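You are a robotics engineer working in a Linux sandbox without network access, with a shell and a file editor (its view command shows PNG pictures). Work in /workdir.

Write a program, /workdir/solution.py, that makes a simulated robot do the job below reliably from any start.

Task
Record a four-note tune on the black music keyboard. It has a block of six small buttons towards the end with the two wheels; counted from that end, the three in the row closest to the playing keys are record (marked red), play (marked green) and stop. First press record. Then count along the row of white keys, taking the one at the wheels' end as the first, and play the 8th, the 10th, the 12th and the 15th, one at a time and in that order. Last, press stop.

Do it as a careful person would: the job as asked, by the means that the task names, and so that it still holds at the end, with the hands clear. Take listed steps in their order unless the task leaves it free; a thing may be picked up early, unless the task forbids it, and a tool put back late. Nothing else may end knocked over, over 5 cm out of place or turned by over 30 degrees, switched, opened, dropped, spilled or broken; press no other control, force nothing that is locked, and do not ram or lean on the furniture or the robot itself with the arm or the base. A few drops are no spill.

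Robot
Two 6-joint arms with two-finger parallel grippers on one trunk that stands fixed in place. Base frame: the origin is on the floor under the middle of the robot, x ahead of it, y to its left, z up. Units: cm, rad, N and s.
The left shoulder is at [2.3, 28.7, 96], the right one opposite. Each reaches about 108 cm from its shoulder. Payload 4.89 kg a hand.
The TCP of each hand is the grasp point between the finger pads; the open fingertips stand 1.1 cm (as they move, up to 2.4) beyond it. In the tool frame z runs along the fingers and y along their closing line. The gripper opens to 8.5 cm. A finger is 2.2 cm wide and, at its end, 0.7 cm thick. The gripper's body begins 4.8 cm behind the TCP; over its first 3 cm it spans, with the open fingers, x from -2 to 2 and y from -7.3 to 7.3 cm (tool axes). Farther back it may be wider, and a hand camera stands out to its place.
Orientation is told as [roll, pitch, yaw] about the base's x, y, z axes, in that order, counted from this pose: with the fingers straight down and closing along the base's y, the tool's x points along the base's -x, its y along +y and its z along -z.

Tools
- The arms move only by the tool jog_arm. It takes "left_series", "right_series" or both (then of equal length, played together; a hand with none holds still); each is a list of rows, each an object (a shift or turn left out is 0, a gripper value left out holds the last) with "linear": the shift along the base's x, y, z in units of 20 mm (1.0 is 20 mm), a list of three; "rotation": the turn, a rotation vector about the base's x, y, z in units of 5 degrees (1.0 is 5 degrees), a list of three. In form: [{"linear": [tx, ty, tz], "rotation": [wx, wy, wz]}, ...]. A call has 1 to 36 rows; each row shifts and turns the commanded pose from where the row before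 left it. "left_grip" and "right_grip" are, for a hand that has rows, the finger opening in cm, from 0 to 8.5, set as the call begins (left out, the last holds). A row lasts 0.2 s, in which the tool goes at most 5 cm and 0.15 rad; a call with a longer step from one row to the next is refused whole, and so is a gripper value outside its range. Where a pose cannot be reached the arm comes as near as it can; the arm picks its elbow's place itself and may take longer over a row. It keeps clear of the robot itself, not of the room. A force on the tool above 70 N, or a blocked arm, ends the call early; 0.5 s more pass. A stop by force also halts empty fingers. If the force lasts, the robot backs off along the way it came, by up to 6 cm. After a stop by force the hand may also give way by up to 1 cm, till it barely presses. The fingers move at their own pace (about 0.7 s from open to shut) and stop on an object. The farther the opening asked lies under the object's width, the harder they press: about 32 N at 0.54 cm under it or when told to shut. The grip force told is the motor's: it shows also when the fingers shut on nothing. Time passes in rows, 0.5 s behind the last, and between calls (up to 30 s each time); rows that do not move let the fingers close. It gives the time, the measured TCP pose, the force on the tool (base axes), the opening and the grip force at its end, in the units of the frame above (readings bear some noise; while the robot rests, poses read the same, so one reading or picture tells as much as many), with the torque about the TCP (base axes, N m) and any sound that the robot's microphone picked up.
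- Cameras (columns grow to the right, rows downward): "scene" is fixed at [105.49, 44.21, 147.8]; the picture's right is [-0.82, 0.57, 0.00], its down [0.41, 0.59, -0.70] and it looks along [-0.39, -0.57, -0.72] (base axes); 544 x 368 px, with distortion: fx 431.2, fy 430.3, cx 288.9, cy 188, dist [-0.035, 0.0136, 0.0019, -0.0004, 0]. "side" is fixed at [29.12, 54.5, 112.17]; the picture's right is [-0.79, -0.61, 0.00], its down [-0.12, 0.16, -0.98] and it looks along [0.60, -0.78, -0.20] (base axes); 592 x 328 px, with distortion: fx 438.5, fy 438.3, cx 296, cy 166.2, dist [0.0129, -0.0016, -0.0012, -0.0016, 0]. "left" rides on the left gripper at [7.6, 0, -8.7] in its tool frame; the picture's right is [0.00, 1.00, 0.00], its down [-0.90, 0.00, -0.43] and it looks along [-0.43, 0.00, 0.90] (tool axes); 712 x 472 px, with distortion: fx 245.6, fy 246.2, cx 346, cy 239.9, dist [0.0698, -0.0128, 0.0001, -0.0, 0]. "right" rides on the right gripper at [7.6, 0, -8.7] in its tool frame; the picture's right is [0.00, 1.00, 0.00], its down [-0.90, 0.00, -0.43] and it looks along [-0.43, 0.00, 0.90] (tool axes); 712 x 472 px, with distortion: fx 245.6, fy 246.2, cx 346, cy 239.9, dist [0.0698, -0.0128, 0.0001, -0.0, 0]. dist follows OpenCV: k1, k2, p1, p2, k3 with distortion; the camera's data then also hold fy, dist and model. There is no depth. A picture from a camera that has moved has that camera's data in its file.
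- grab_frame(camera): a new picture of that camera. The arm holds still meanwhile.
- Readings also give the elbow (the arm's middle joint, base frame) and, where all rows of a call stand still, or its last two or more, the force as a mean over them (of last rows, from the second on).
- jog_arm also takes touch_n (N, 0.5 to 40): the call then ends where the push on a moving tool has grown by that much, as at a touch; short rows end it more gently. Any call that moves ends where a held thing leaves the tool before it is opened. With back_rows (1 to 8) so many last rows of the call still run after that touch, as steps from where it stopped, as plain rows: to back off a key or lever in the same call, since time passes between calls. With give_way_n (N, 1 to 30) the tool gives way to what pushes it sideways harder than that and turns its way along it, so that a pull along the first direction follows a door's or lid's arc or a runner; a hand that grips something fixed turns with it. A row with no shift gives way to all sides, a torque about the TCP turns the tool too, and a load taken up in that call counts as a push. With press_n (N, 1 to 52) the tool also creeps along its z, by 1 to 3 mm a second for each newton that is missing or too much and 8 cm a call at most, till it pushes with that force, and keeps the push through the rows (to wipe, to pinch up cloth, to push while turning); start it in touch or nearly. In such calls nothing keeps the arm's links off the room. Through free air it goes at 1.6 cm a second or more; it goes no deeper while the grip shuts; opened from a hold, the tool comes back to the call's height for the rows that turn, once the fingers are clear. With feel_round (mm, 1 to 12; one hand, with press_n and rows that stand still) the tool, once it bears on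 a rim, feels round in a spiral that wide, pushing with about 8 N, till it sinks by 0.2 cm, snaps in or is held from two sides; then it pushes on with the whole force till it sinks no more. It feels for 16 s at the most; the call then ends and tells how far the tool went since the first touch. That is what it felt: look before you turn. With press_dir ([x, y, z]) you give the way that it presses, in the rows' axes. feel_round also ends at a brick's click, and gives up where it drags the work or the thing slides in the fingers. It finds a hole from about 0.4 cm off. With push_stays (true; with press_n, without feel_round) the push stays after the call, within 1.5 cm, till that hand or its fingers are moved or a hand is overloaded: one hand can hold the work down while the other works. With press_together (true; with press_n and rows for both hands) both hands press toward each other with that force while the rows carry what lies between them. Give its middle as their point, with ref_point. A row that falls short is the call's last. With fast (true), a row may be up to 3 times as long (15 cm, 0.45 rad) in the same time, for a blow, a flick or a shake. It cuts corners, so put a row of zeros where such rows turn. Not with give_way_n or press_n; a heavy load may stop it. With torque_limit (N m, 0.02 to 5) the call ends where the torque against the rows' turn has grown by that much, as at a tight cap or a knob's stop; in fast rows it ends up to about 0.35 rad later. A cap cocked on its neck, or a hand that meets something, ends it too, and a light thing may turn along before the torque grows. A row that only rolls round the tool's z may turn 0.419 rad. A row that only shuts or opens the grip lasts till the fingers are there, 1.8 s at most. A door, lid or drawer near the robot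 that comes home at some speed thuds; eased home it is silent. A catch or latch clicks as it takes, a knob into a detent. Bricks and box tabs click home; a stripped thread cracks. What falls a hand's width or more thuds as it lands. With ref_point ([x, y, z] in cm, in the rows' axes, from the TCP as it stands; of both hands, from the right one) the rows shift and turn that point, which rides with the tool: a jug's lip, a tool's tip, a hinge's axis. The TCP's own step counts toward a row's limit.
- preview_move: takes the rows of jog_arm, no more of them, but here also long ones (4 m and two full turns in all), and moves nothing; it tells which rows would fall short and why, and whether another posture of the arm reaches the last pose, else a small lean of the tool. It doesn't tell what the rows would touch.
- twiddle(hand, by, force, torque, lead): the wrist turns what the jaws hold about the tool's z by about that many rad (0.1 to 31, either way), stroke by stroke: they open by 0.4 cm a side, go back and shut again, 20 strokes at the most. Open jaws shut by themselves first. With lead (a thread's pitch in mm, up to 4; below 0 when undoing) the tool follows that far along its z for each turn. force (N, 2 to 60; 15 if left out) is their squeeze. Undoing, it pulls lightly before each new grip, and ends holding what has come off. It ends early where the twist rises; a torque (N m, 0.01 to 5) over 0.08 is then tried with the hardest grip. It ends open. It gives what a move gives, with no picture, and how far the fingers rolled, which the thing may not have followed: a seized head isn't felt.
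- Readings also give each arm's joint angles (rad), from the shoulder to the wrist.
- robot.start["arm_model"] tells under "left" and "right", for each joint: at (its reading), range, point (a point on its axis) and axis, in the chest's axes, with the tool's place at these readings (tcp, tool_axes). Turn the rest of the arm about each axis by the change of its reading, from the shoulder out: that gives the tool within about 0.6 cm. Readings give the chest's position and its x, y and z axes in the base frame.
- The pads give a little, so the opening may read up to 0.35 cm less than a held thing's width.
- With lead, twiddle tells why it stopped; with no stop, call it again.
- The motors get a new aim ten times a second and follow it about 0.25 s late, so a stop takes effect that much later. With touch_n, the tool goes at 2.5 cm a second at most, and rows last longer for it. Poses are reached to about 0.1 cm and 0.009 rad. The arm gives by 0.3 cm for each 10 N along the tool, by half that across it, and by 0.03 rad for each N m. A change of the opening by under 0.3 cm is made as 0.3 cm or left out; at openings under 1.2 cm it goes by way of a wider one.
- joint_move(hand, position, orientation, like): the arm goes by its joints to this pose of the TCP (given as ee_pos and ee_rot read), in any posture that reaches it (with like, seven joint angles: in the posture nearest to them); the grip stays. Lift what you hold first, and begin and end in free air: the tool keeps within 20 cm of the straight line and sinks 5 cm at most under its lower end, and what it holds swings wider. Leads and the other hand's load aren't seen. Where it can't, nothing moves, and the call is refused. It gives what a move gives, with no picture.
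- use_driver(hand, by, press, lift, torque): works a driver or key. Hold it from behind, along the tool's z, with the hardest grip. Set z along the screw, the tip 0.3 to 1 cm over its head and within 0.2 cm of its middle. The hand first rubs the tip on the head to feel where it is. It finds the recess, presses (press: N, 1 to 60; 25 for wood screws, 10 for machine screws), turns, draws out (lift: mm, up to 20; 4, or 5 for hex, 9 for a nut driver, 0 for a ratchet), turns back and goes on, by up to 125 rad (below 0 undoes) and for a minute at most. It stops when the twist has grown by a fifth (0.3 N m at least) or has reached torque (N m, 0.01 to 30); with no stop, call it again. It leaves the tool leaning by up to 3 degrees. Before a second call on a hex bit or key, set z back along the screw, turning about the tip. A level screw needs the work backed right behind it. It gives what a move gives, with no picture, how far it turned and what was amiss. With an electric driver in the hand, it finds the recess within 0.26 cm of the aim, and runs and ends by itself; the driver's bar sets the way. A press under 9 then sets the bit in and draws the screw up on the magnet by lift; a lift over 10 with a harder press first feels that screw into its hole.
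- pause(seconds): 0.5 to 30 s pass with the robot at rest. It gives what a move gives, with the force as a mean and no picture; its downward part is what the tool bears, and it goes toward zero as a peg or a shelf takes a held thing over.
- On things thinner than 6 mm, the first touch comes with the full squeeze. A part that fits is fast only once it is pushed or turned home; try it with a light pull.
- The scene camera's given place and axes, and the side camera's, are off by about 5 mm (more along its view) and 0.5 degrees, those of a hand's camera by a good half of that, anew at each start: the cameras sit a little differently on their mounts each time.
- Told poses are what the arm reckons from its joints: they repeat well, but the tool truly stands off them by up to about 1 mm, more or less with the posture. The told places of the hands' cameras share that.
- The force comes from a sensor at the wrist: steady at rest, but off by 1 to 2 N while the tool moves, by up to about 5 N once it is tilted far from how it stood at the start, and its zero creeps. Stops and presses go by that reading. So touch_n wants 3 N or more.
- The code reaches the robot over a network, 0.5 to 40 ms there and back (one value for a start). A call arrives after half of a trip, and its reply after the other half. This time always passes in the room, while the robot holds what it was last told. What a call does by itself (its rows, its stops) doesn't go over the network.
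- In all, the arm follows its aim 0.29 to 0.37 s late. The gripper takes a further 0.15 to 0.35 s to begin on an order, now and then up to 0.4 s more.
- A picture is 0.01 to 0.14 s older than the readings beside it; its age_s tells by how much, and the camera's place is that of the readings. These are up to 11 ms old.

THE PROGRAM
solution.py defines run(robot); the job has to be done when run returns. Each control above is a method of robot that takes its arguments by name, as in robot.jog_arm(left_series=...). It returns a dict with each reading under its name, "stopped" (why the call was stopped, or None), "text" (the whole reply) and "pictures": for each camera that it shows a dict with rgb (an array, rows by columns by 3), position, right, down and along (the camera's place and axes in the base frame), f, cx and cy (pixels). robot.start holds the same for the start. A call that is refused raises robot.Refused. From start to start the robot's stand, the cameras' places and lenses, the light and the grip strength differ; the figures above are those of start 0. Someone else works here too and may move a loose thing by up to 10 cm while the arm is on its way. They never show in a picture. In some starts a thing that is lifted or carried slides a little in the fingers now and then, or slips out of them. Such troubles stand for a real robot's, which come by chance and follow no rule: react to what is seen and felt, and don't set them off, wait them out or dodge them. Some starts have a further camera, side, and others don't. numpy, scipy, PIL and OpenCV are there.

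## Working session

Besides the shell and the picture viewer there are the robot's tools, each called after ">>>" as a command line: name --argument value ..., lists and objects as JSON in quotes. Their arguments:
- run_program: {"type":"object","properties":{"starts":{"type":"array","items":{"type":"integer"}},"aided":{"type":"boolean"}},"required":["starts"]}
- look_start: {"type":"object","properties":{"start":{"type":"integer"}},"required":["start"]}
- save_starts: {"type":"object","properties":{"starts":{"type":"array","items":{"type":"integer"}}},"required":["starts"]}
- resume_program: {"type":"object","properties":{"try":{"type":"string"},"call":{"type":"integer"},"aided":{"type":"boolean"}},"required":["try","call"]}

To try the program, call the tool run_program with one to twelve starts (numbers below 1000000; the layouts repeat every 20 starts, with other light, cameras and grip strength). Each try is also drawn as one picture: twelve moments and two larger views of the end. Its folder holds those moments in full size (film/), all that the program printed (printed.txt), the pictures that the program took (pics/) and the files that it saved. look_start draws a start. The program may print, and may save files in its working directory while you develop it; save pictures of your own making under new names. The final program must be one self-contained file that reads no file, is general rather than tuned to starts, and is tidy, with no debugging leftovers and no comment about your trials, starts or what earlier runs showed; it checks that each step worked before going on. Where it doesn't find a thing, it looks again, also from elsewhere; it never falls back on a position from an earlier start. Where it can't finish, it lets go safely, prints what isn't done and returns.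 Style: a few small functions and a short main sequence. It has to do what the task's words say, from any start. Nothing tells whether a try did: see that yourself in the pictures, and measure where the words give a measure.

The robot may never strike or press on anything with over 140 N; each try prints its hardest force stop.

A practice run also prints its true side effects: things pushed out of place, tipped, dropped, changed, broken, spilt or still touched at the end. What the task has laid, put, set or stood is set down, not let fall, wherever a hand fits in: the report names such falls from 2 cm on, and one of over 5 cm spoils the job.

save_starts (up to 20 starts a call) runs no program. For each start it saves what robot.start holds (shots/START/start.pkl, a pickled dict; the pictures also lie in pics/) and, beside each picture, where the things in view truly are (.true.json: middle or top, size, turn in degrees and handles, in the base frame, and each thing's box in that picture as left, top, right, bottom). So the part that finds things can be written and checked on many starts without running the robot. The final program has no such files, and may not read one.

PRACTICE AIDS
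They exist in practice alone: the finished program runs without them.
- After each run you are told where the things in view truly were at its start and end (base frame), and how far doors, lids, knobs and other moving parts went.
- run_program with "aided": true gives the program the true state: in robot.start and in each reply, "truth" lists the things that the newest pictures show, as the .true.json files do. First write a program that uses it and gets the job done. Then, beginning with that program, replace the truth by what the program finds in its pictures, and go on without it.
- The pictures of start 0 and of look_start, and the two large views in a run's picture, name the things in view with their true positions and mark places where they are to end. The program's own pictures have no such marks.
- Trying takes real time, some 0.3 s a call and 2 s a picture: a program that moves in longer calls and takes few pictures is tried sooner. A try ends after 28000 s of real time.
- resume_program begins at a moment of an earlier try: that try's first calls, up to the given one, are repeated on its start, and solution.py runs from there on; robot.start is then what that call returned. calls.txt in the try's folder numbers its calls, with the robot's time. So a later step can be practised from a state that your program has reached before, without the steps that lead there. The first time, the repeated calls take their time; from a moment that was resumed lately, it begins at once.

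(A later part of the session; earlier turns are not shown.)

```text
truly, at the start (base frame, cm): keyboard record button middle [95.7, 14.4, 81.2], slid to -0.0 (shut 0.0, open 0.2); C3 piano key middle [82.0, 3.1, 79.2], turned to -0.0 degrees (shut 0.0, open 3.0); E3 piano key middle [81.9, -2.0, 79.2], turned to -0.0 degrees (shut 0.0, open 3.0); G3 piano key middle [81.6, -6.5, 79.2], turned to -0.0 degrees (shut 0.0, open 3.0); C4 piano key middle [81.5, -13.4, 79.2], turned to -0.0 degrees (shut 0.0, open 3.0); keyboard stop button middle [95.5, 6.4, 81.2], slid to -0.0 (shut 0.0, open 0.2); travel mug lid middle [76.9, 43.4, 100.5], turned -90.0 degrees; D5 piano key middle [81.0, -32.4, 79.2], turned to -0.0 degrees (shut 0.0, open 3.0); E5 piano key middle [80.9, -35.0, 79.2], turned to -0.0 degrees (shut 0.0, open 3.0); C5 piano key middle [81.1, -29.8, 79.2], turned to -0.0 degrees (shut 0.0, open 3.0); F5 piano key middle [80.7, -36.9, 79.2], turned to -0.0 degrees (shut 0.0, open 3.0); B4 piano key middle [81.0, -27.9, 79.2], turned to -0.0 degrees (shut 0.0, open 3.0); G5 piano key middle [80.7, -39.4, 79.2], turned to -0.0 degrees (shut 0.0, open 3.0); travel mug middle [75.3, 45.0, 86.0], turned -90.0 degrees; A4 piano key middle [81.0, -25.4, 79.2], turned to -0.0 degrees (shut 0.0, open 3.0); A5 piano key middle [80.6, -41.9, 79.2], turned to -0.0 degrees (shut 0.0, open 3.0)
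truly, at the end (base frame, cm): keyboard record button middle [95.7, 14.4, 81.2], slid to -0.0 (shut 0.0, open 0.2); C3 piano key middle [82.0, 3.1, 79.2], turned to -0.0 degrees (shut 0.0, open 3.0); E3 piano key middle [81.9, -2.0, 79.2], turned to -0.0 degrees (shut 0.0, open 3.0); G3 piano key middle [81.6, -6.5, 79.2], turned to -0.0 degrees (shut 0.0, open 3.0); C4 piano key middle [81.5, -13.4, 79.2], turned to -0.0 degrees (shut 0.0, open 3.0); keyboard stop button middle [95.5, 6.4, 81.2], slid to -0.0 (shut 0.0, open 0.2); D3 piano key middle [81.9, 0.5, 79.2], turned to -0.0 degrees (shut 0.0, open 3.0); function nine key middle [70.9, -0.9, 76.1], slid to -0.0 (shut 0.0, open 0.1); function eight key middle [71.0, 0.9, 76.1], slid to -0.0 (shut 0.0, open 0.1); function ten key middle [70.9, -2.8, 76.1], slid to -0.0 (shut 0.0, open 0.1); F3 piano key middle [81.7, -3.9, 79.2], turned to -0.0 degrees (shut 0.0, open 3.0); nine key middle [69.1, -0.4, 76.0], slid to -0.0 (shut 0.0, open 0.1); function seven key middle [71.0, 2.8, 76.1], slid to -0.0 (shut 0.0, open 0.1); eight key middle [69.2, 1.5, 76.0], slid to -0.0 (shut 0.0, open 0.1); zero key middle [69.1, -2.3, 76.0], slid to -0.0 (shut 0.0, open 0.1); function eleven key middle [70.8, -4.7, 76.1], slid to -0.0 (shut 0.0, open 0.1)
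truly, parts that move: keyboard record button slides from 0 (shut) to 2 (open) mm: -0 at the start, -0 to 1.4 on the way, -0 at the end; C3 piano key turns from 0 (shut) to 3 (open) degrees: -0 at the start, -0 to 2.8 on the way, -0 at the end; E3 piano key turns from 0 (shut) to 3 (open) degrees: -0 at the start, -0 to 2.8 on the way, -0 at the end; G3 piano key turns from 0 (shut) to 3 (open) degrees: -0 at the start, -0 to 2.8 on the way, -0 at the end; C4 piano key turns from 0 (shut) to 3 (open) degrees: -0 at the start, -0 to 2.8 on the way, -0 at the end; keyboard stop button slides from 0 (shut) to 2 (open) mm: -0 at the start, -0 to 1.5 on the way, -0 at the end; D5 piano key turns from 0 (shut) to 3 (open) degrees: -0 at the start, -0 to -0 on the way, -0 at the end; E5 piano key turns from 0 (shut) to 3 (open) degrees: -0 at the start, -0 to -0 on the way, -0 at the end
The tune is recorded.

start 130520: the program ran to its end; ended at 89 s after 64 calls; force stops 0; side effects: none; picture: runs/014_start130520/film.png
truly, at the start (base frame, cm): keyboard record button middle [100.7, 9.4, 81.2], slid to -0.0 (shut 0.0, open 0.2); C3 piano key middle [87.0, -1.9, 79.2], turned to -0.0 degrees (shut 0.0, open 3.0); E3 piano key middle [86.9, -7.1, 79.2], turned to -0.0 degrees (shut 0.0, open 3.0); G3 piano key middle [86.6, -11.5, 79.2], turned to -0.0 degrees (shut 0.0, open 3.0); C4 piano key middle [86.5, -18.4, 79.2], turned to -0.0 degrees (shut 0.0, open 3.0); keyboard stop button middle [100.5, 1.4, 81.2], slid to -0.0 (shut 0.0, open 0.2); control key middle [67.4, 11.4, 75.6], slid to -0.0 (shut 0.0, open 0.1); fn key middle [67.3, 9.3, 75.6], slid to -0.0 (shut 0.0, open 0.1); alt key middle [67.3, 7.2, 75.6], slid to -0.0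 (shut 0.0, open 0.1); shift key middle [69.1, 10.4, 75.7], slid to -0.0 (shut 0.0, open 0.1); letter z key middle [69.1, 7.4, 75.7], slid to -0.0 (shut 0.0, open 0.1); caps key middle [70.9, 10.8, 75.8], slid to -0.0 (shut 0.0, open 0.1); letter x key middle [69.0, 5.5, 75.7], slid to -0.0 (shut 0.0, open 0.1); letter a key middle [70.9, 8.3, 75.8], slid to -0.0 (shut 0.0, open 0.1); letter s key middle [70.8, 6.4, 75.8], slid to -0.0 (shut 0.0, open 0.1); letter c key middle [69.0, 3.6, 75.7], slid to -0.0 (shut 0.0, open 0.1)
truly, at the end (base frame, cm): keyboard record button middle [100.7, 9.4, 81.2], slid to -0.0 (shut 0.0, open 0.2); C3 piano key middle [87.0, -1.9, 79.2], turned to -0.0 degrees (shut 0.0, open 3.0); E3 piano key middle [86.9, -7.1, 79.2], turned to -0.0 degrees (shut 0.0, open 3.0); G3 piano key middle [86.6, -11.5, 79.2], turned to -0.0 degrees (shut 0.0, open 3.0); C4 piano key middle [86.5, -18.4, 79.2], turned to -0.0 degrees (shut 0.0, open 3.0); keyboard stop button middle [100.5, 1.4, 81.2], slid to -0.0 (shut 0.0, open 0.2); D3 piano key middle [86.9, -4.5, 79.2], turned to -0.0 degrees (shut 0.0, open 3.0); function nine key middle [75.9, -5.9, 76.1], slid to -0.0 (shut 0.0, open 0.1); function eight key middle [76.0, -4.1, 76.1], slid to -0.0 (shut 0.0, open 0.1); F3 piano key middle [86.7, -8.9, 79.2], turned to -0.0 degrees (shut 0.0, open 3.0); function ten key middle [75.9, -7.8, 76.1], slid to -0.0 (shut 0.0, open 0.1); nine key middle [74.1, -5.4, 76.0], slid to -0.0 (shut 0.0, open 0.1); zero key middle [74.1, -7.3, 76.0], slid to -0.0 (shut 0.0, open 0.1); eight key middle [74.2, -3.5, 76.0], slid to -0.0 (shut 0.0, open 0.1); function seven key middle [76.0, -2.2, 76.1], slid to -0.0 (shut 0.0, open 0.1); function eleven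 key middle [75.8, -9.7, 76.1], slid to -0.0 (shut 0.0, open 0.1)
truly, parts that move: keyboard record button slides from 0 (shut) to 2 (open) mm: -0 at the start, -0 to 1.5 on the way, -0 at the end; C3 piano key turns from 0 (shut) to 3 (open) degrees: -0 at the start, -0 to 2.8 on the way, -0 at the end; E3 piano key turns from 0 (shut) to 3 (open) degrees: -0 at the start, -0 to 2.8 on the way, -0 at the end; G3 piano key turns from 0 (shut) to 3 (open) degrees: -0 at the start, -0 to 2.8 on the way, -0 at the end; C4 piano key turns from 0 (shut) to 3 (open) degrees: -0 at the start, -0 to 2.8 on the way, -0 at the end; keyboard stop button slides from 0 (shut) to 2 (open) mm: -0 at the start, -0 to 1.5 on the way, -0 at the end; control key slides from 0 (shut) to 1 (open) mm: -0 at the start, -0 to -0 on the way, -0 at the end; fn key slides from 0 (shut) to 1 (open) mm: -0 at the start, -0 to -0 on the way, -0 at the end
The tune is recorded.

start 264841: the program ran to its end; ended at 89 s after 64 calls; force stops 0; side effects: none; picture: runs/014_start264841/film.png
truly, at the start (base frame, cm): keyboard record button middle [95.7, 19.4, 81.2], slid to -0.0 (shut 0.0, open 0.2); C3 piano key middle [82.0, 8.1, 79.2], turned to -0.0 degrees (shut 0.0, open 3.0); E3 piano key middle [81.9, 3.0, 79.2], turned to -0.0 degrees (shut 0.0, open 3.0); G3 piano key middle [81.6, -1.5, 79.2], turned to -0.0 degrees (shut 0.0, open 3.0); C4 piano key middle [81.5, -8.4, 79.2], turned to -0.0 degrees (shut 0.0, open 3.0); keyboard stop button middle [95.5, 11.4, 81.2], slid to -0.0 (shut 0.0, open 0.2); computer mouse middle [65.4, -13.8, 76.3], turned -89.0 degrees; menu mouse button middle [68.7, -15.0, 76.4], slid to -0.0 (shut 0.0, open 0.1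); main mouse button middle [68.7, -12.4, 76.3], slid to -0.0 (shut 0.0, open 0.1); right arrow key middle [61.7, -3.7, 75.6], slid to -0.0 (shut 0.0, open 0.1); down arrow key middle [61.8, -1.8, 75.6], slid to -0.0 (shut 0.0, open 0.1); chequered mouse pad middle [68.4, -17.8, 75.1], turned -91.0 degrees; second shift key middle [63.6, -2.5, 75.7], slid to -0.0 (shut 0.0, open 0.1); travel mug lid middle [76.9, 48.4, 100.5], turned -90.0 degrees; enter key middle [65.4, -3.1, 75.8], slid to -0.0 (shut 0.0, open 0.1); backslash key middle [67.1, -3.8, 75.9], slid to -0.0 (shut 0.0, open 0.1)
truly, at the end (base frame, cm): keyboard record button middle [95.7, 19.4, 81.2], slid to -0.0 (shut 0.0, open 0.2); C3 piano key middle [82.0, 8.1, 79.2], turned to -0.0 degrees (shut 0.0, open 3.0); E3 piano key middle [81.9, 3.0, 79.2], turned to -0.0 degrees (shut 0.0, open 3.0); G3 piano key middle [81.6, -1.5, 79.2], turned to -0.0 degrees (shut 0.0, open 3.0); C4 piano key middle [81.5, -8.4, 79.2], turned to -0.0 degrees (shut 0.0, open 3.0); keyboard stop button middle [95.5, 11.4, 81.2], slid to -0.0 (shut 0.0, open 0.2); function nine key middle [70.9, 4.1, 76.1], slid to -0.0 (shut 0.0, open 0.1); D3 piano key middle [81.9, 5.5, 79.2], turned to -0.0 degrees (shut 0.0, open 3.0); function eight key middle [71.0, 5.9, 76.1], slid to -0.0 (shut 0.0, open 0.1); function ten key middle [70.9, 2.2, 76.1], slid to -0.0 (shut 0.0, open 0.1); nine key middle [69.1, 4.6, 76.0], slid to -0.0 (shut 0.0, open 0.1); F3 piano key middle [81.7, 1.1, 79.2], turned to -0.0 degrees (shut 0.0, open 3.0); function seven key middle [71.0, 7.8, 76.1], slid to -0.0 (shut 0.0, open 0.1); eight key middle [69.2, 6.5, 76.0], slid to -0.0 (shut 0.0, open 0.1); zero key middle [69.1, 2.7, 76.0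], slid to -0.0 (shut 0.0, open 0.1); function eleven key middle [70.8, 0.3, 76.1], slid to -0.0 (shut 0.0, open 0.1)
truly, parts that move: keyboard record button slides from 0 (shut) to 2 (open) mm: -0 at the start, -0 to 1.5 on the way, -0 at the end; C3 piano key turns from 0 (shut) to 3 (open) degrees: -0 at the start, -0 to 2.8 on the way, -0 at the end; E3 piano key turns from 0 (shut) to 3 (open) degrees: -0 at the start, -0 to 2.8 on the way, -0 at the end; G3 piano key turns from 0 (shut) to 3 (open) degrees: -0 at the start, -0 to 2.8 on the way, -0 at the end; C4 piano key turns from 0 (shut) to 3 (open) degrees: -0 at the start, -0 to 2.8 on the way, -0 at the end; keyboard stop button slides from 0 (shut) to 2 (open) mm: -0 at the start, -0 to 1.5 on the way, -0 at the end; menu mouse button slides from 0 (shut) to 1 (open) mm: -0 at the start, -0 to -0 on the way, -0 at the end; main mouse button slides from 0 (shut) to 1 (open) mm: -0 at the start, -0 to -0 on the way, -0 at the end
The tune is recorded.

start 508262: the program ran to its end; ended at 86 s after 64 calls; force stops 0; side effects: none; picture: runs/014_start508262/film.png
truly, at the start (base frame, cm): keyboard record button middle [95.7, 14.4, 81.2], slid to -0.0 (shut 0.0, open 0.2); C3 piano key middle [82.0, 3.1, 79.2], turned to -0.0 degrees (shut 0.0, open 3.0); E3 piano key middle [81.9, -2.0, 79.2], turned to -0.0 degrees (shut 0.0, open 3.0); G3 piano key middle [81.6, -6.5, 79.2], turned to -0.0 degrees (shut 0.0, open 3.0); C4 piano key middle [81.5, -13.4, 79.2], turned to -0.0 degrees (shut 0.0, open 3.0); keyboard stop button middle [95.5, 6.4, 81.2], slid to -0.0 (shut 0.0, open 0.2); travel mug lid middle [76.9, 43.4, 100.5], turned -90.0 degrees; E5 piano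 key middle [80.9, -35.0, 79.2], turned to -0.0 degrees (shut 0.0, open 3.0); D5 piano key middle [81.0, -32.4, 79.2], turned to -0.0 degrees (shut 0.0, open 3.0); F5 piano key middle [80.7, -36.9, 79.2], turned to -0.0 degrees (shut 0.0, open 3.0); C5 piano key middle [81.1, -29.8, 79.2], turned to -0.0 degrees (shut 0.0, open 3.0); G5 piano key middle [80.7, -39.4, 79.2], turned to -0.0 degrees (shut 0.0, open 3.0); B4 piano key middle [81.0, -27.9, 79.2], turned to -0.0 degrees (shut 0.0, open 3.0); A5 piano key middle [80.6, -41.9, 79.2], turned to -0.0 degrees (shut 0.0, open 3.0); D sharp 5 piano key middle [84.5, -33.9, 79.8], turned to -0.0 degrees (shut 0.0, open 3.0); C sharp 5 piano key middle [84.6, -31.1, 79.8], turned to -0.0 degrees (shut 0.0, open 3.0)
truly, at the end (base frame, cm): keyboard record button middle [95.7, 14.4, 81.2], slid to -0.0 (shut 0.0, open 0.2); C3 piano key middle [82.0, 3.1, 79.2], turned to -0.0 degrees (shut 0.0, open 3.0); E3 piano key middle [81.9, -2.0, 79.2], turned to -0.0 degrees (shut 0.0, open 3.0); G3 piano key middle [81.6, -6.5, 79.2], turned to -0.0 degrees (shut 0.0, open 3.0); C4 piano key middle [81.5, -13.4, 79.2], turned to -0.0 degrees (shut 0.0, open 3.0); keyboard stop button middle [95.5, 6.4, 81.2], slid to -0.0 (shut 0.0, open 0.2); D3 piano key middle [81.9, 0.5, 79.2], turned to -0.0 degrees (shut 0.0, open 3.0); function nine key middle [70.9, -0.9, 76.1], slid to -0.0 (shut 0.0, open 0.1); function eight key middle [71.0, 0.9, 76.1], slid to -0.0 (shut 0.0, open 0.1); function ten key middle [70.9, -2.8, 76.1], slid to -0.0 (shut 0.0, open 0.1); nine key middle [69.1, -0.4, 76.0], slid to -0.0 (shut 0.0, open 0.1); F3 piano key middle [81.7, -3.9, 79.2], turned to -0.0 degrees (shut 0.0, open 3.0);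 function seven key middle [71.0, 2.8, 76.1], slid to -0.0 (shut 0.0, open 0.1); eight key middle [69.2, 1.5, 76.0], slid to -0.0 (shut 0.0, open 0.1); zero key middle [69.1, -2.3, 76.0], slid to -0.0 (shut 0.0, open 0.1); function eleven key middle [70.8, -4.7, 76.1], slid to -0.0 (shut 0.0, open 0.1)
truly, parts that move: keyboard record button slides from 0 (shut) to 2 (open) mm: -0 at the start, -0 to 1.5 on the way, -0 at the end; C3 piano key turns from 0 (shut) to 3 (open) degrees: -0 at the start, -0 to 2.8 on the way, -0 at the end; E3 piano key turns from 0 (shut) to 3 (open) degrees: -0 at the start, -0 to 2.8 on the way, -0 at the end; G3 piano key turns from 0 (shut) to 3 (open) degrees: -0 at the start, -0 to 2.8 on the way, -0 at the end; C4 piano key turns from 0 (shut) to 3 (open) degrees: -0 at the start, -0 to 2.8 on the way, -0 at the end; keyboard stop button slides from 0 (shut) to 2 (open) mm: -0 at the start, -0 to 1.5 on the way, -0 at the end; E5 piano key turns from 0 (shut) to 3 (open) degrees: -0 at the start, -0 to -0 on the way, -0 at the end; D5 piano key turns from 0 (shut) to 3 (open) degrees: -0 at the start, -0 to -0 on the way, -0 at the end
The tune is recorded.

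start 731903: the program ran to its end; ended at 87 s after 64 calls; force stops 0; side effects: none; picture: runs/014_start731903/film.png
truly, at the start (base frame, cm): keyboard record button middle [100.7, 9.4, 81.2], slid to -0.0 (shut 0.0, open 0.2); C3 piano key middle [87.0, -1.9, 79.2], turned to -0.0 degrees (shut 0.0, open 3.0); E3 piano key middle [86.9, -7.1, 79.2], turned to -0.0 degrees (shut 0.0, open 3.0); G3 piano key middle [86.6, -11.5, 79.2], turned to -0.0 degrees (shut 0.0, open 3.0); C4 piano key middle [86.5, -18.4, 79.2], turned to -0.0 degrees (shut 0.0, open 3.0); keyboard stop button middle [100.5, 1.4, 81.2], slid to -0.0 (shut 0.0, open 0.2); travel mug lid middle [81.9, 38.4, 100.5], turned -90.0 degrees; travel mug middle [80.3, 40.0, 86.0], turned -90.0 degrees; computer mouse middle [70.4, -23.8, 76.3], turned -89.0 degrees; menu mouse button middle [73.7, -25.0, 76.4], slid to -0.0 (shut 0.0, open 0.1); end of the coiled cable middle [59.6, -43.3, 75.6], turned -79.0 degrees; main mouse button middle [73.7, -22.4, 76.3], slid to -0.0 (shut 0.0, open 0.1); chequered mouse pad middle [73.4, -27.8, 75.1], turned -91.0 degrees; right arrow key middle [66.7, -13.7, 75.6], slid to -0.0 (shut 0.0, open 0.1); down arrow key middle [66.8, -11.8, 75.6], slid to -0.0 (shut 0.0, open 0.1); second shift key middle [68.6, -12.6, 75.7], slid to -0.0 (shut 0.0, open 0.1)
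truly, at the end (base frame, cm): keyboard record button middle [100.7, 9.4, 81.2], slid to -0.0 (shut 0.0, open 0.2); C3 piano key middle [87.0, -1.9, 79.2], turned to -0.0 degrees (shut 0.0, open 3.0); E3 piano key middle [86.9, -7.1, 79.2], turned to -0.0 degrees (shut 0.0, open 3.0); G3 piano key middle [86.6, -11.5, 79.2], turned to -0.0 degrees (shut 0.0, open 3.0); C4 piano key middle [86.5, -18.4, 79.2], turned to -0.0 degrees (shut 0.0, open 3.0); keyboard stop button middle [100.5, 1.4, 81.2], slid to -0.0 (shut 0.0, open 0.2); function nine key middle [75.9, -5.9, 76.1], slid to -0.0 (shut 0.0, open 0.1); D3 piano key middle [86.9, -4.5, 79.2], turned to -0.0 degrees (shut 0.0, open 3.0); function eight key middle [76.0, -4.1, 76.1], slid to -0.0 (shut 0.0, open 0.1); function ten key middle [75.9, -7.8, 76.1], slid to -0.0 (shut 0.0, open 0.1); F3 piano key middle [86.7, -8.9, 79.2], turned to -0.0 degrees (shut 0.0, open 3.0); nine key middle [74.1, -5.4, 76.0], slid to -0.0 (shut 0.0, open 0.1); eight key middle [74.2, -3.5, 76.0], slid to -0.0 (shut 0.0, open 0.1); function seven key middle [76.0, -2.2, 76.1], slid to -0.0 (shut 0.0, open 0.1); zero key middle [74.1, -7.3, 76.0], slid to -0.0 (shut 0.0, open 0.1); function eleven key middle [75.8, -9.7, 76.1], slid to -0.0 (shut 0.0, open 0.1)
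truly, parts that move: keyboard record button slides from 0 (shut) to 2 (open) mm: -0 at the start, -0 to 1.4 on the way, -0 at the end; C3 piano key turns from 0 (shut) to 3 (open) degrees: -0 at the start, -0 to 2.7 on the way, -0 at the end; E3 piano key turns from 0 (shut) to 3 (open) degrees: -0 at the start, -0 to 2.8 on the way, -0 at the end; G3 piano key turns from 0 (shut) to 3 (open) degrees: -0 at the start, -0 to 2.8 on the way, -0 at the end; C4 piano key turns from 0 (shut) to 3 (open) degrees: -0 at the start, -0 to 2.8 on the way, -0 at the end; keyboard stop button slides from 0 (shut) to 2 (open) mm: -0 at the start, -0 to 1.5 on the way, -0 at the end; menu mouse button slides from 0 (shut) to 1 (open) mm: -0 at the start, -0 to -0 on the way, -0 at the end; main mouse button slides from 0 (shut) to 1 (open) mm: -0 at the start, -0 to -0 on the way, -0 at the end
The tune is recorded.

start 990007: the program ran to its end; ended at 91 s after 64 calls; force stops 0; side effects: none; picture: runs/014_start990007/film.png
truly, at the start (base frame, cm): keyboard record button middle [95.7, 19.4, 81.2], slid to -0.0 (shut 0.0, open 0.2); C3 piano key middle [82.0, 8.1, 79.2], turned to -0.0 degrees (shut 0.0, open 3.0); E3 piano key middle [81.9, 3.0, 79.2], turned to -0.0 degrees (shut 0.0, open 3.0); G3 piano key middle [81.6, -1.5, 79.2], turned to -0.0 degrees (shut 0.0, open 3.0); C4 piano key middle [81.5, -8.4, 79.2], turned to -0.0 degrees (shut 0.0, open 3.0); keyboard stop button middle [95.5, 11.4, 81.2], slid to -0.0 (shut 0.0, open 0.2); end of the coiled cable middle [54.6, -33.3, 75.6], turned -79.0 degrees; computer mouse middle [65.4, -13.8, 76.3], turned -89.0 degrees; menu mouse button middle [68.7, -15.0, 76.4], slid to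 -0.0 (shut 0.0, open 0.1); control key middle [62.4, 21.4, 75.6], slid to -0.0 (shut 0.0, open 0.1); fn key middle [62.3, 19.3, 75.6], slid to -0.0 (shut 0.0, open 0.1); chequered mouse pad middle [68.4, -17.8, 75.1], turned -91.0 degrees; alt key middle [62.3, 17.2, 75.6], slid to -0.0 (shut 0.0, open 0.1); shift key middle [64.1, 20.4, 75.7], slid to -0.0 (shut 0.0, open 0.1); letter z key middle [64.1, 17.4, 75.7], slid to -0.0 (shut 0.0, open 0.1); main mouse button middle [68.7, -12.4, 76.3], slid to -0.0 (shut 0.0, open 0.1)
truly, at the end (base frame, cm): keyboard record button middle [95.7, 19.4, 81.2], slid to -0.0 (shut 0.0, open 0.2); C3 piano key middle [82.0, 8.1, 79.2], turned to -0.0 degrees (shut 0.0, open 3.0); E3 piano key middle [81.9, 3.0, 79.2], turned to -0.0 degrees (shut 0.0, open 3.0); G3 piano key middle [81.6, -1.5, 79.2], turned to -0.0 degrees (shut 0.0, open 3.0); C4 piano key middle [81.5, -8.4, 79.2], turned to -0.0 degrees (shut 0.0, open 3.0); keyboard stop button middle [95.5, 11.4, 81.2], slid to -0.0 (shut 0.0, open 0.2); D3 piano key middle [81.9, 5.5, 79.2], turned to -0.0 degrees (shut 0.0, open 3.0); F3 piano key middle [81.7, 1.1, 79.2], turned to -0.0 degrees (shut 0.0, open 3.0); function nine key middle [70.9, 4.1, 76.1], slid to -0.0 (shut 0.0, open 0.1); function eight key middle [71.0, 5.9, 76.1], slid to -0.0 (shut 0.0, open 0.1); function ten key middle [70.9, 2.2, 76.1], slid to -0.0 (shut 0.0, open 0.1); nine key middle [69.1, 4.6, 76.0], slid to -0.0 (shut 0.0, open 0.1); function seven key middle [71.0, 7.8, 76.1], slid to -0.0 (shut 0.0, open 0.1); zero key middle [69.1, 2.7, 76.0], slid to -0.0 (shut 0.0, open 0.1); eight key middle [69.2, 6.5, 76.0], slid to -0.0 (shut 0.0, open 0.1); function eleven key middle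 [70.8, 0.3, 76.1], slid to -0.0 (shut 0.0, open 0.1)
truly, parts that move: keyboard record button slides from 0 (shut) to 2 (open) mm: -0 at the start, -0 to 1.4 on the way, -0 at the end; C3 piano key turns from 0 (shut) to 3 (open) degrees: -0 at the start, -0 to 2.8 on the way, -0 at the end; E3 piano key turns from 0 (shut) to 3 (open) degrees: -0 at the start, -0 to 2.8 on the way, -0 at the end; G3 piano key turns from 0 (shut) to 3 (open) degrees: -0 at the start, -0 to 2.8 on the way, -0 at the end; C4 piano key turns from 0 (shut) to 3 (open) degrees: -0 at the start, -0 to 2.8 on the way, -0 at the end; keyboard stop button slides from 0 (shut) to 2 (open) mm: -0 at the start, -0 to 1.4 on the way, -0 at the end; menu mouse button slides from 0 (shut) to 1 (open) mm: -0 at the start, -0 to -0 on the way, -0 at the end; control key slides from 0 (shut) to 1 (open) mm: -0 at the start, -0 to -0 on the way, -0 at the end
The tune is recorded.
```

```bash
cd /workdir && python - <<'E'
import glob,cv2,numpy as np,os
rows=[]
for d in sorted(glob.glob('runs/014_*'),key=lambda s:int(s.split('start')[1])):
    f=sorted(glob.glob(d+'/pics/*_left.png'));assert len(f)==22
    lab=np.zeros((52,80,3),np.uint8);cv2.putText(lab,d.split('start')[1],(2,30),0,.55,(0,255,255),1)
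    rows.append(np.hstack([lab]+[cv2.imread(f[i])[20:72,390:625] for i in (6,9,12,15,18,21)]))
cv2.imwrite('w/c.png',np.vstack(rows))
E
cmp solution.py runs/014_start213/solution.py && echo same
```

```text
same
```

View /workdir/w/c.png

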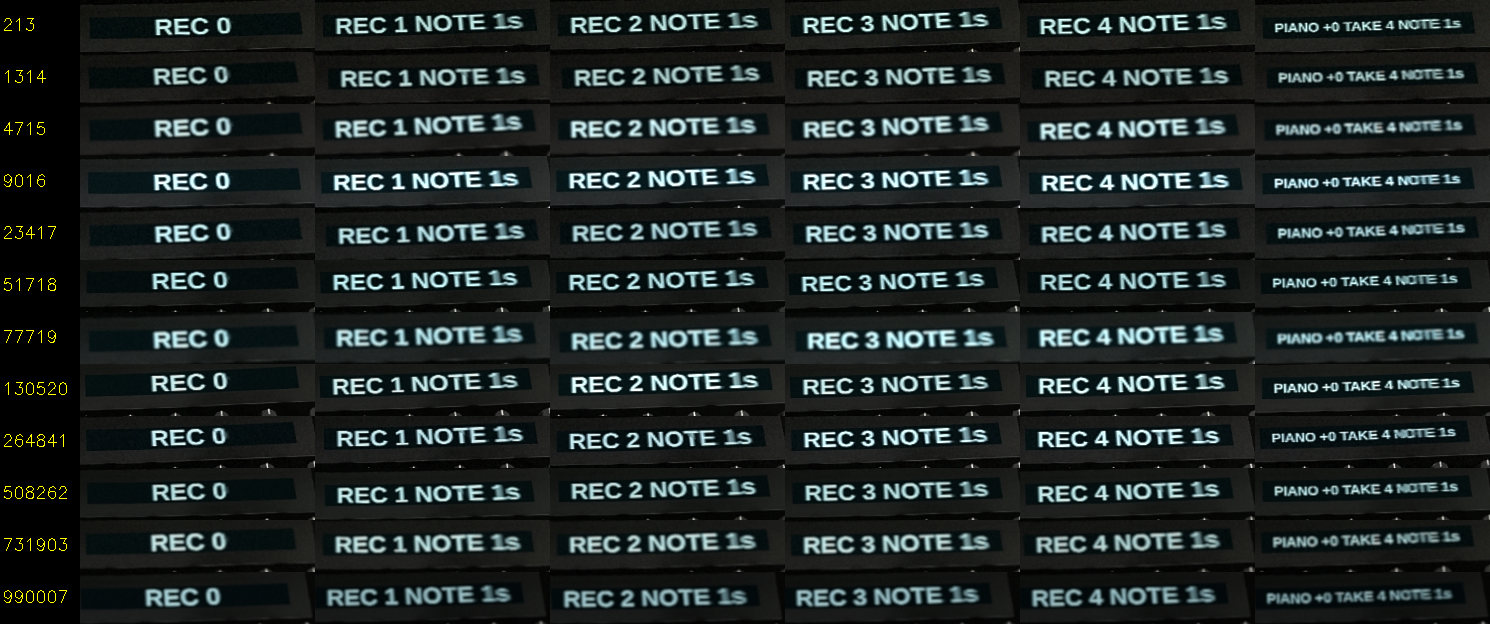

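View /workdir/runs/014_start731903/film.png

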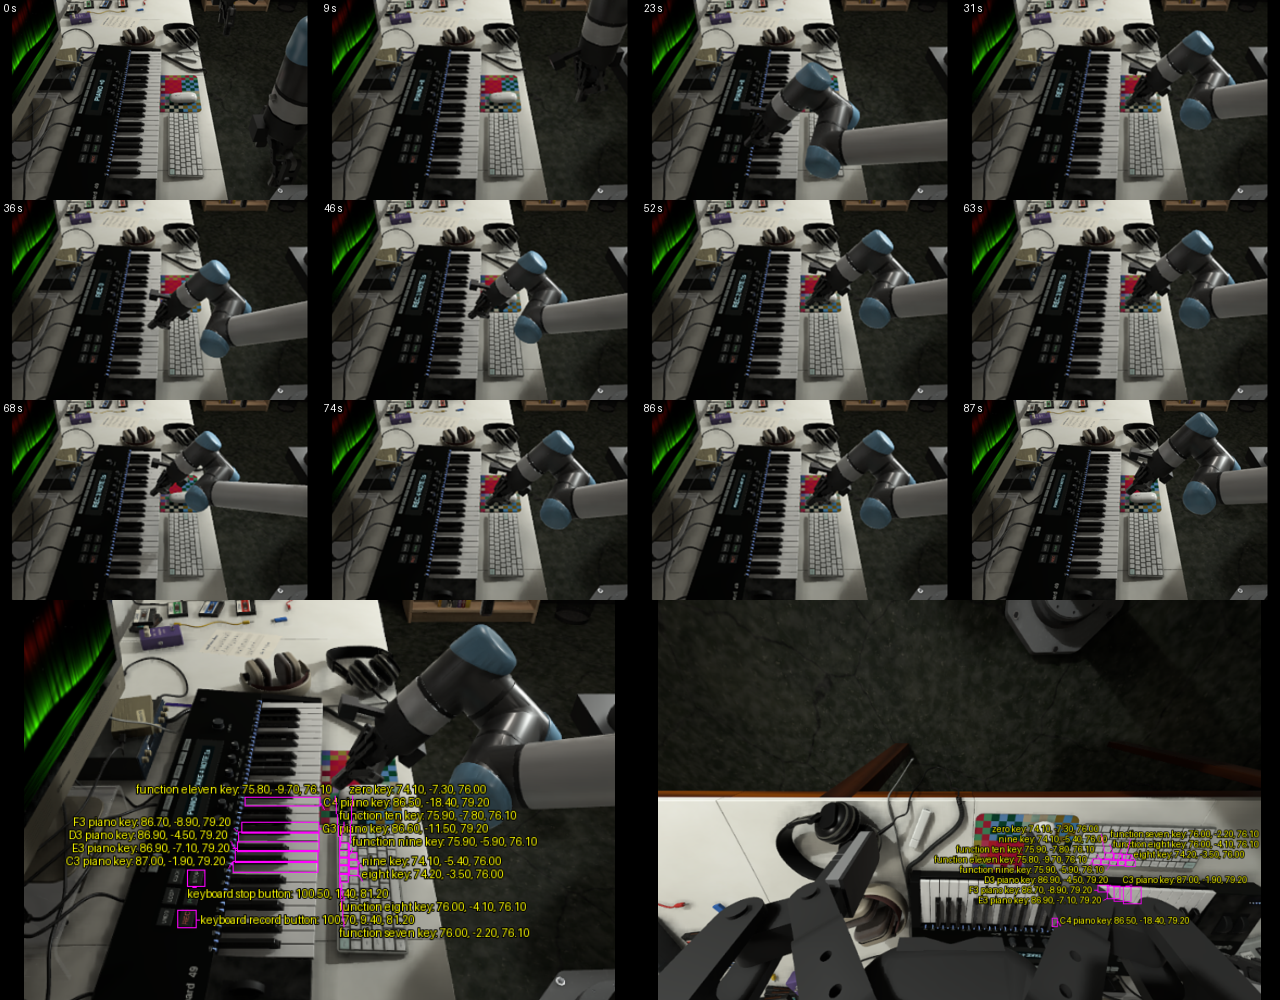

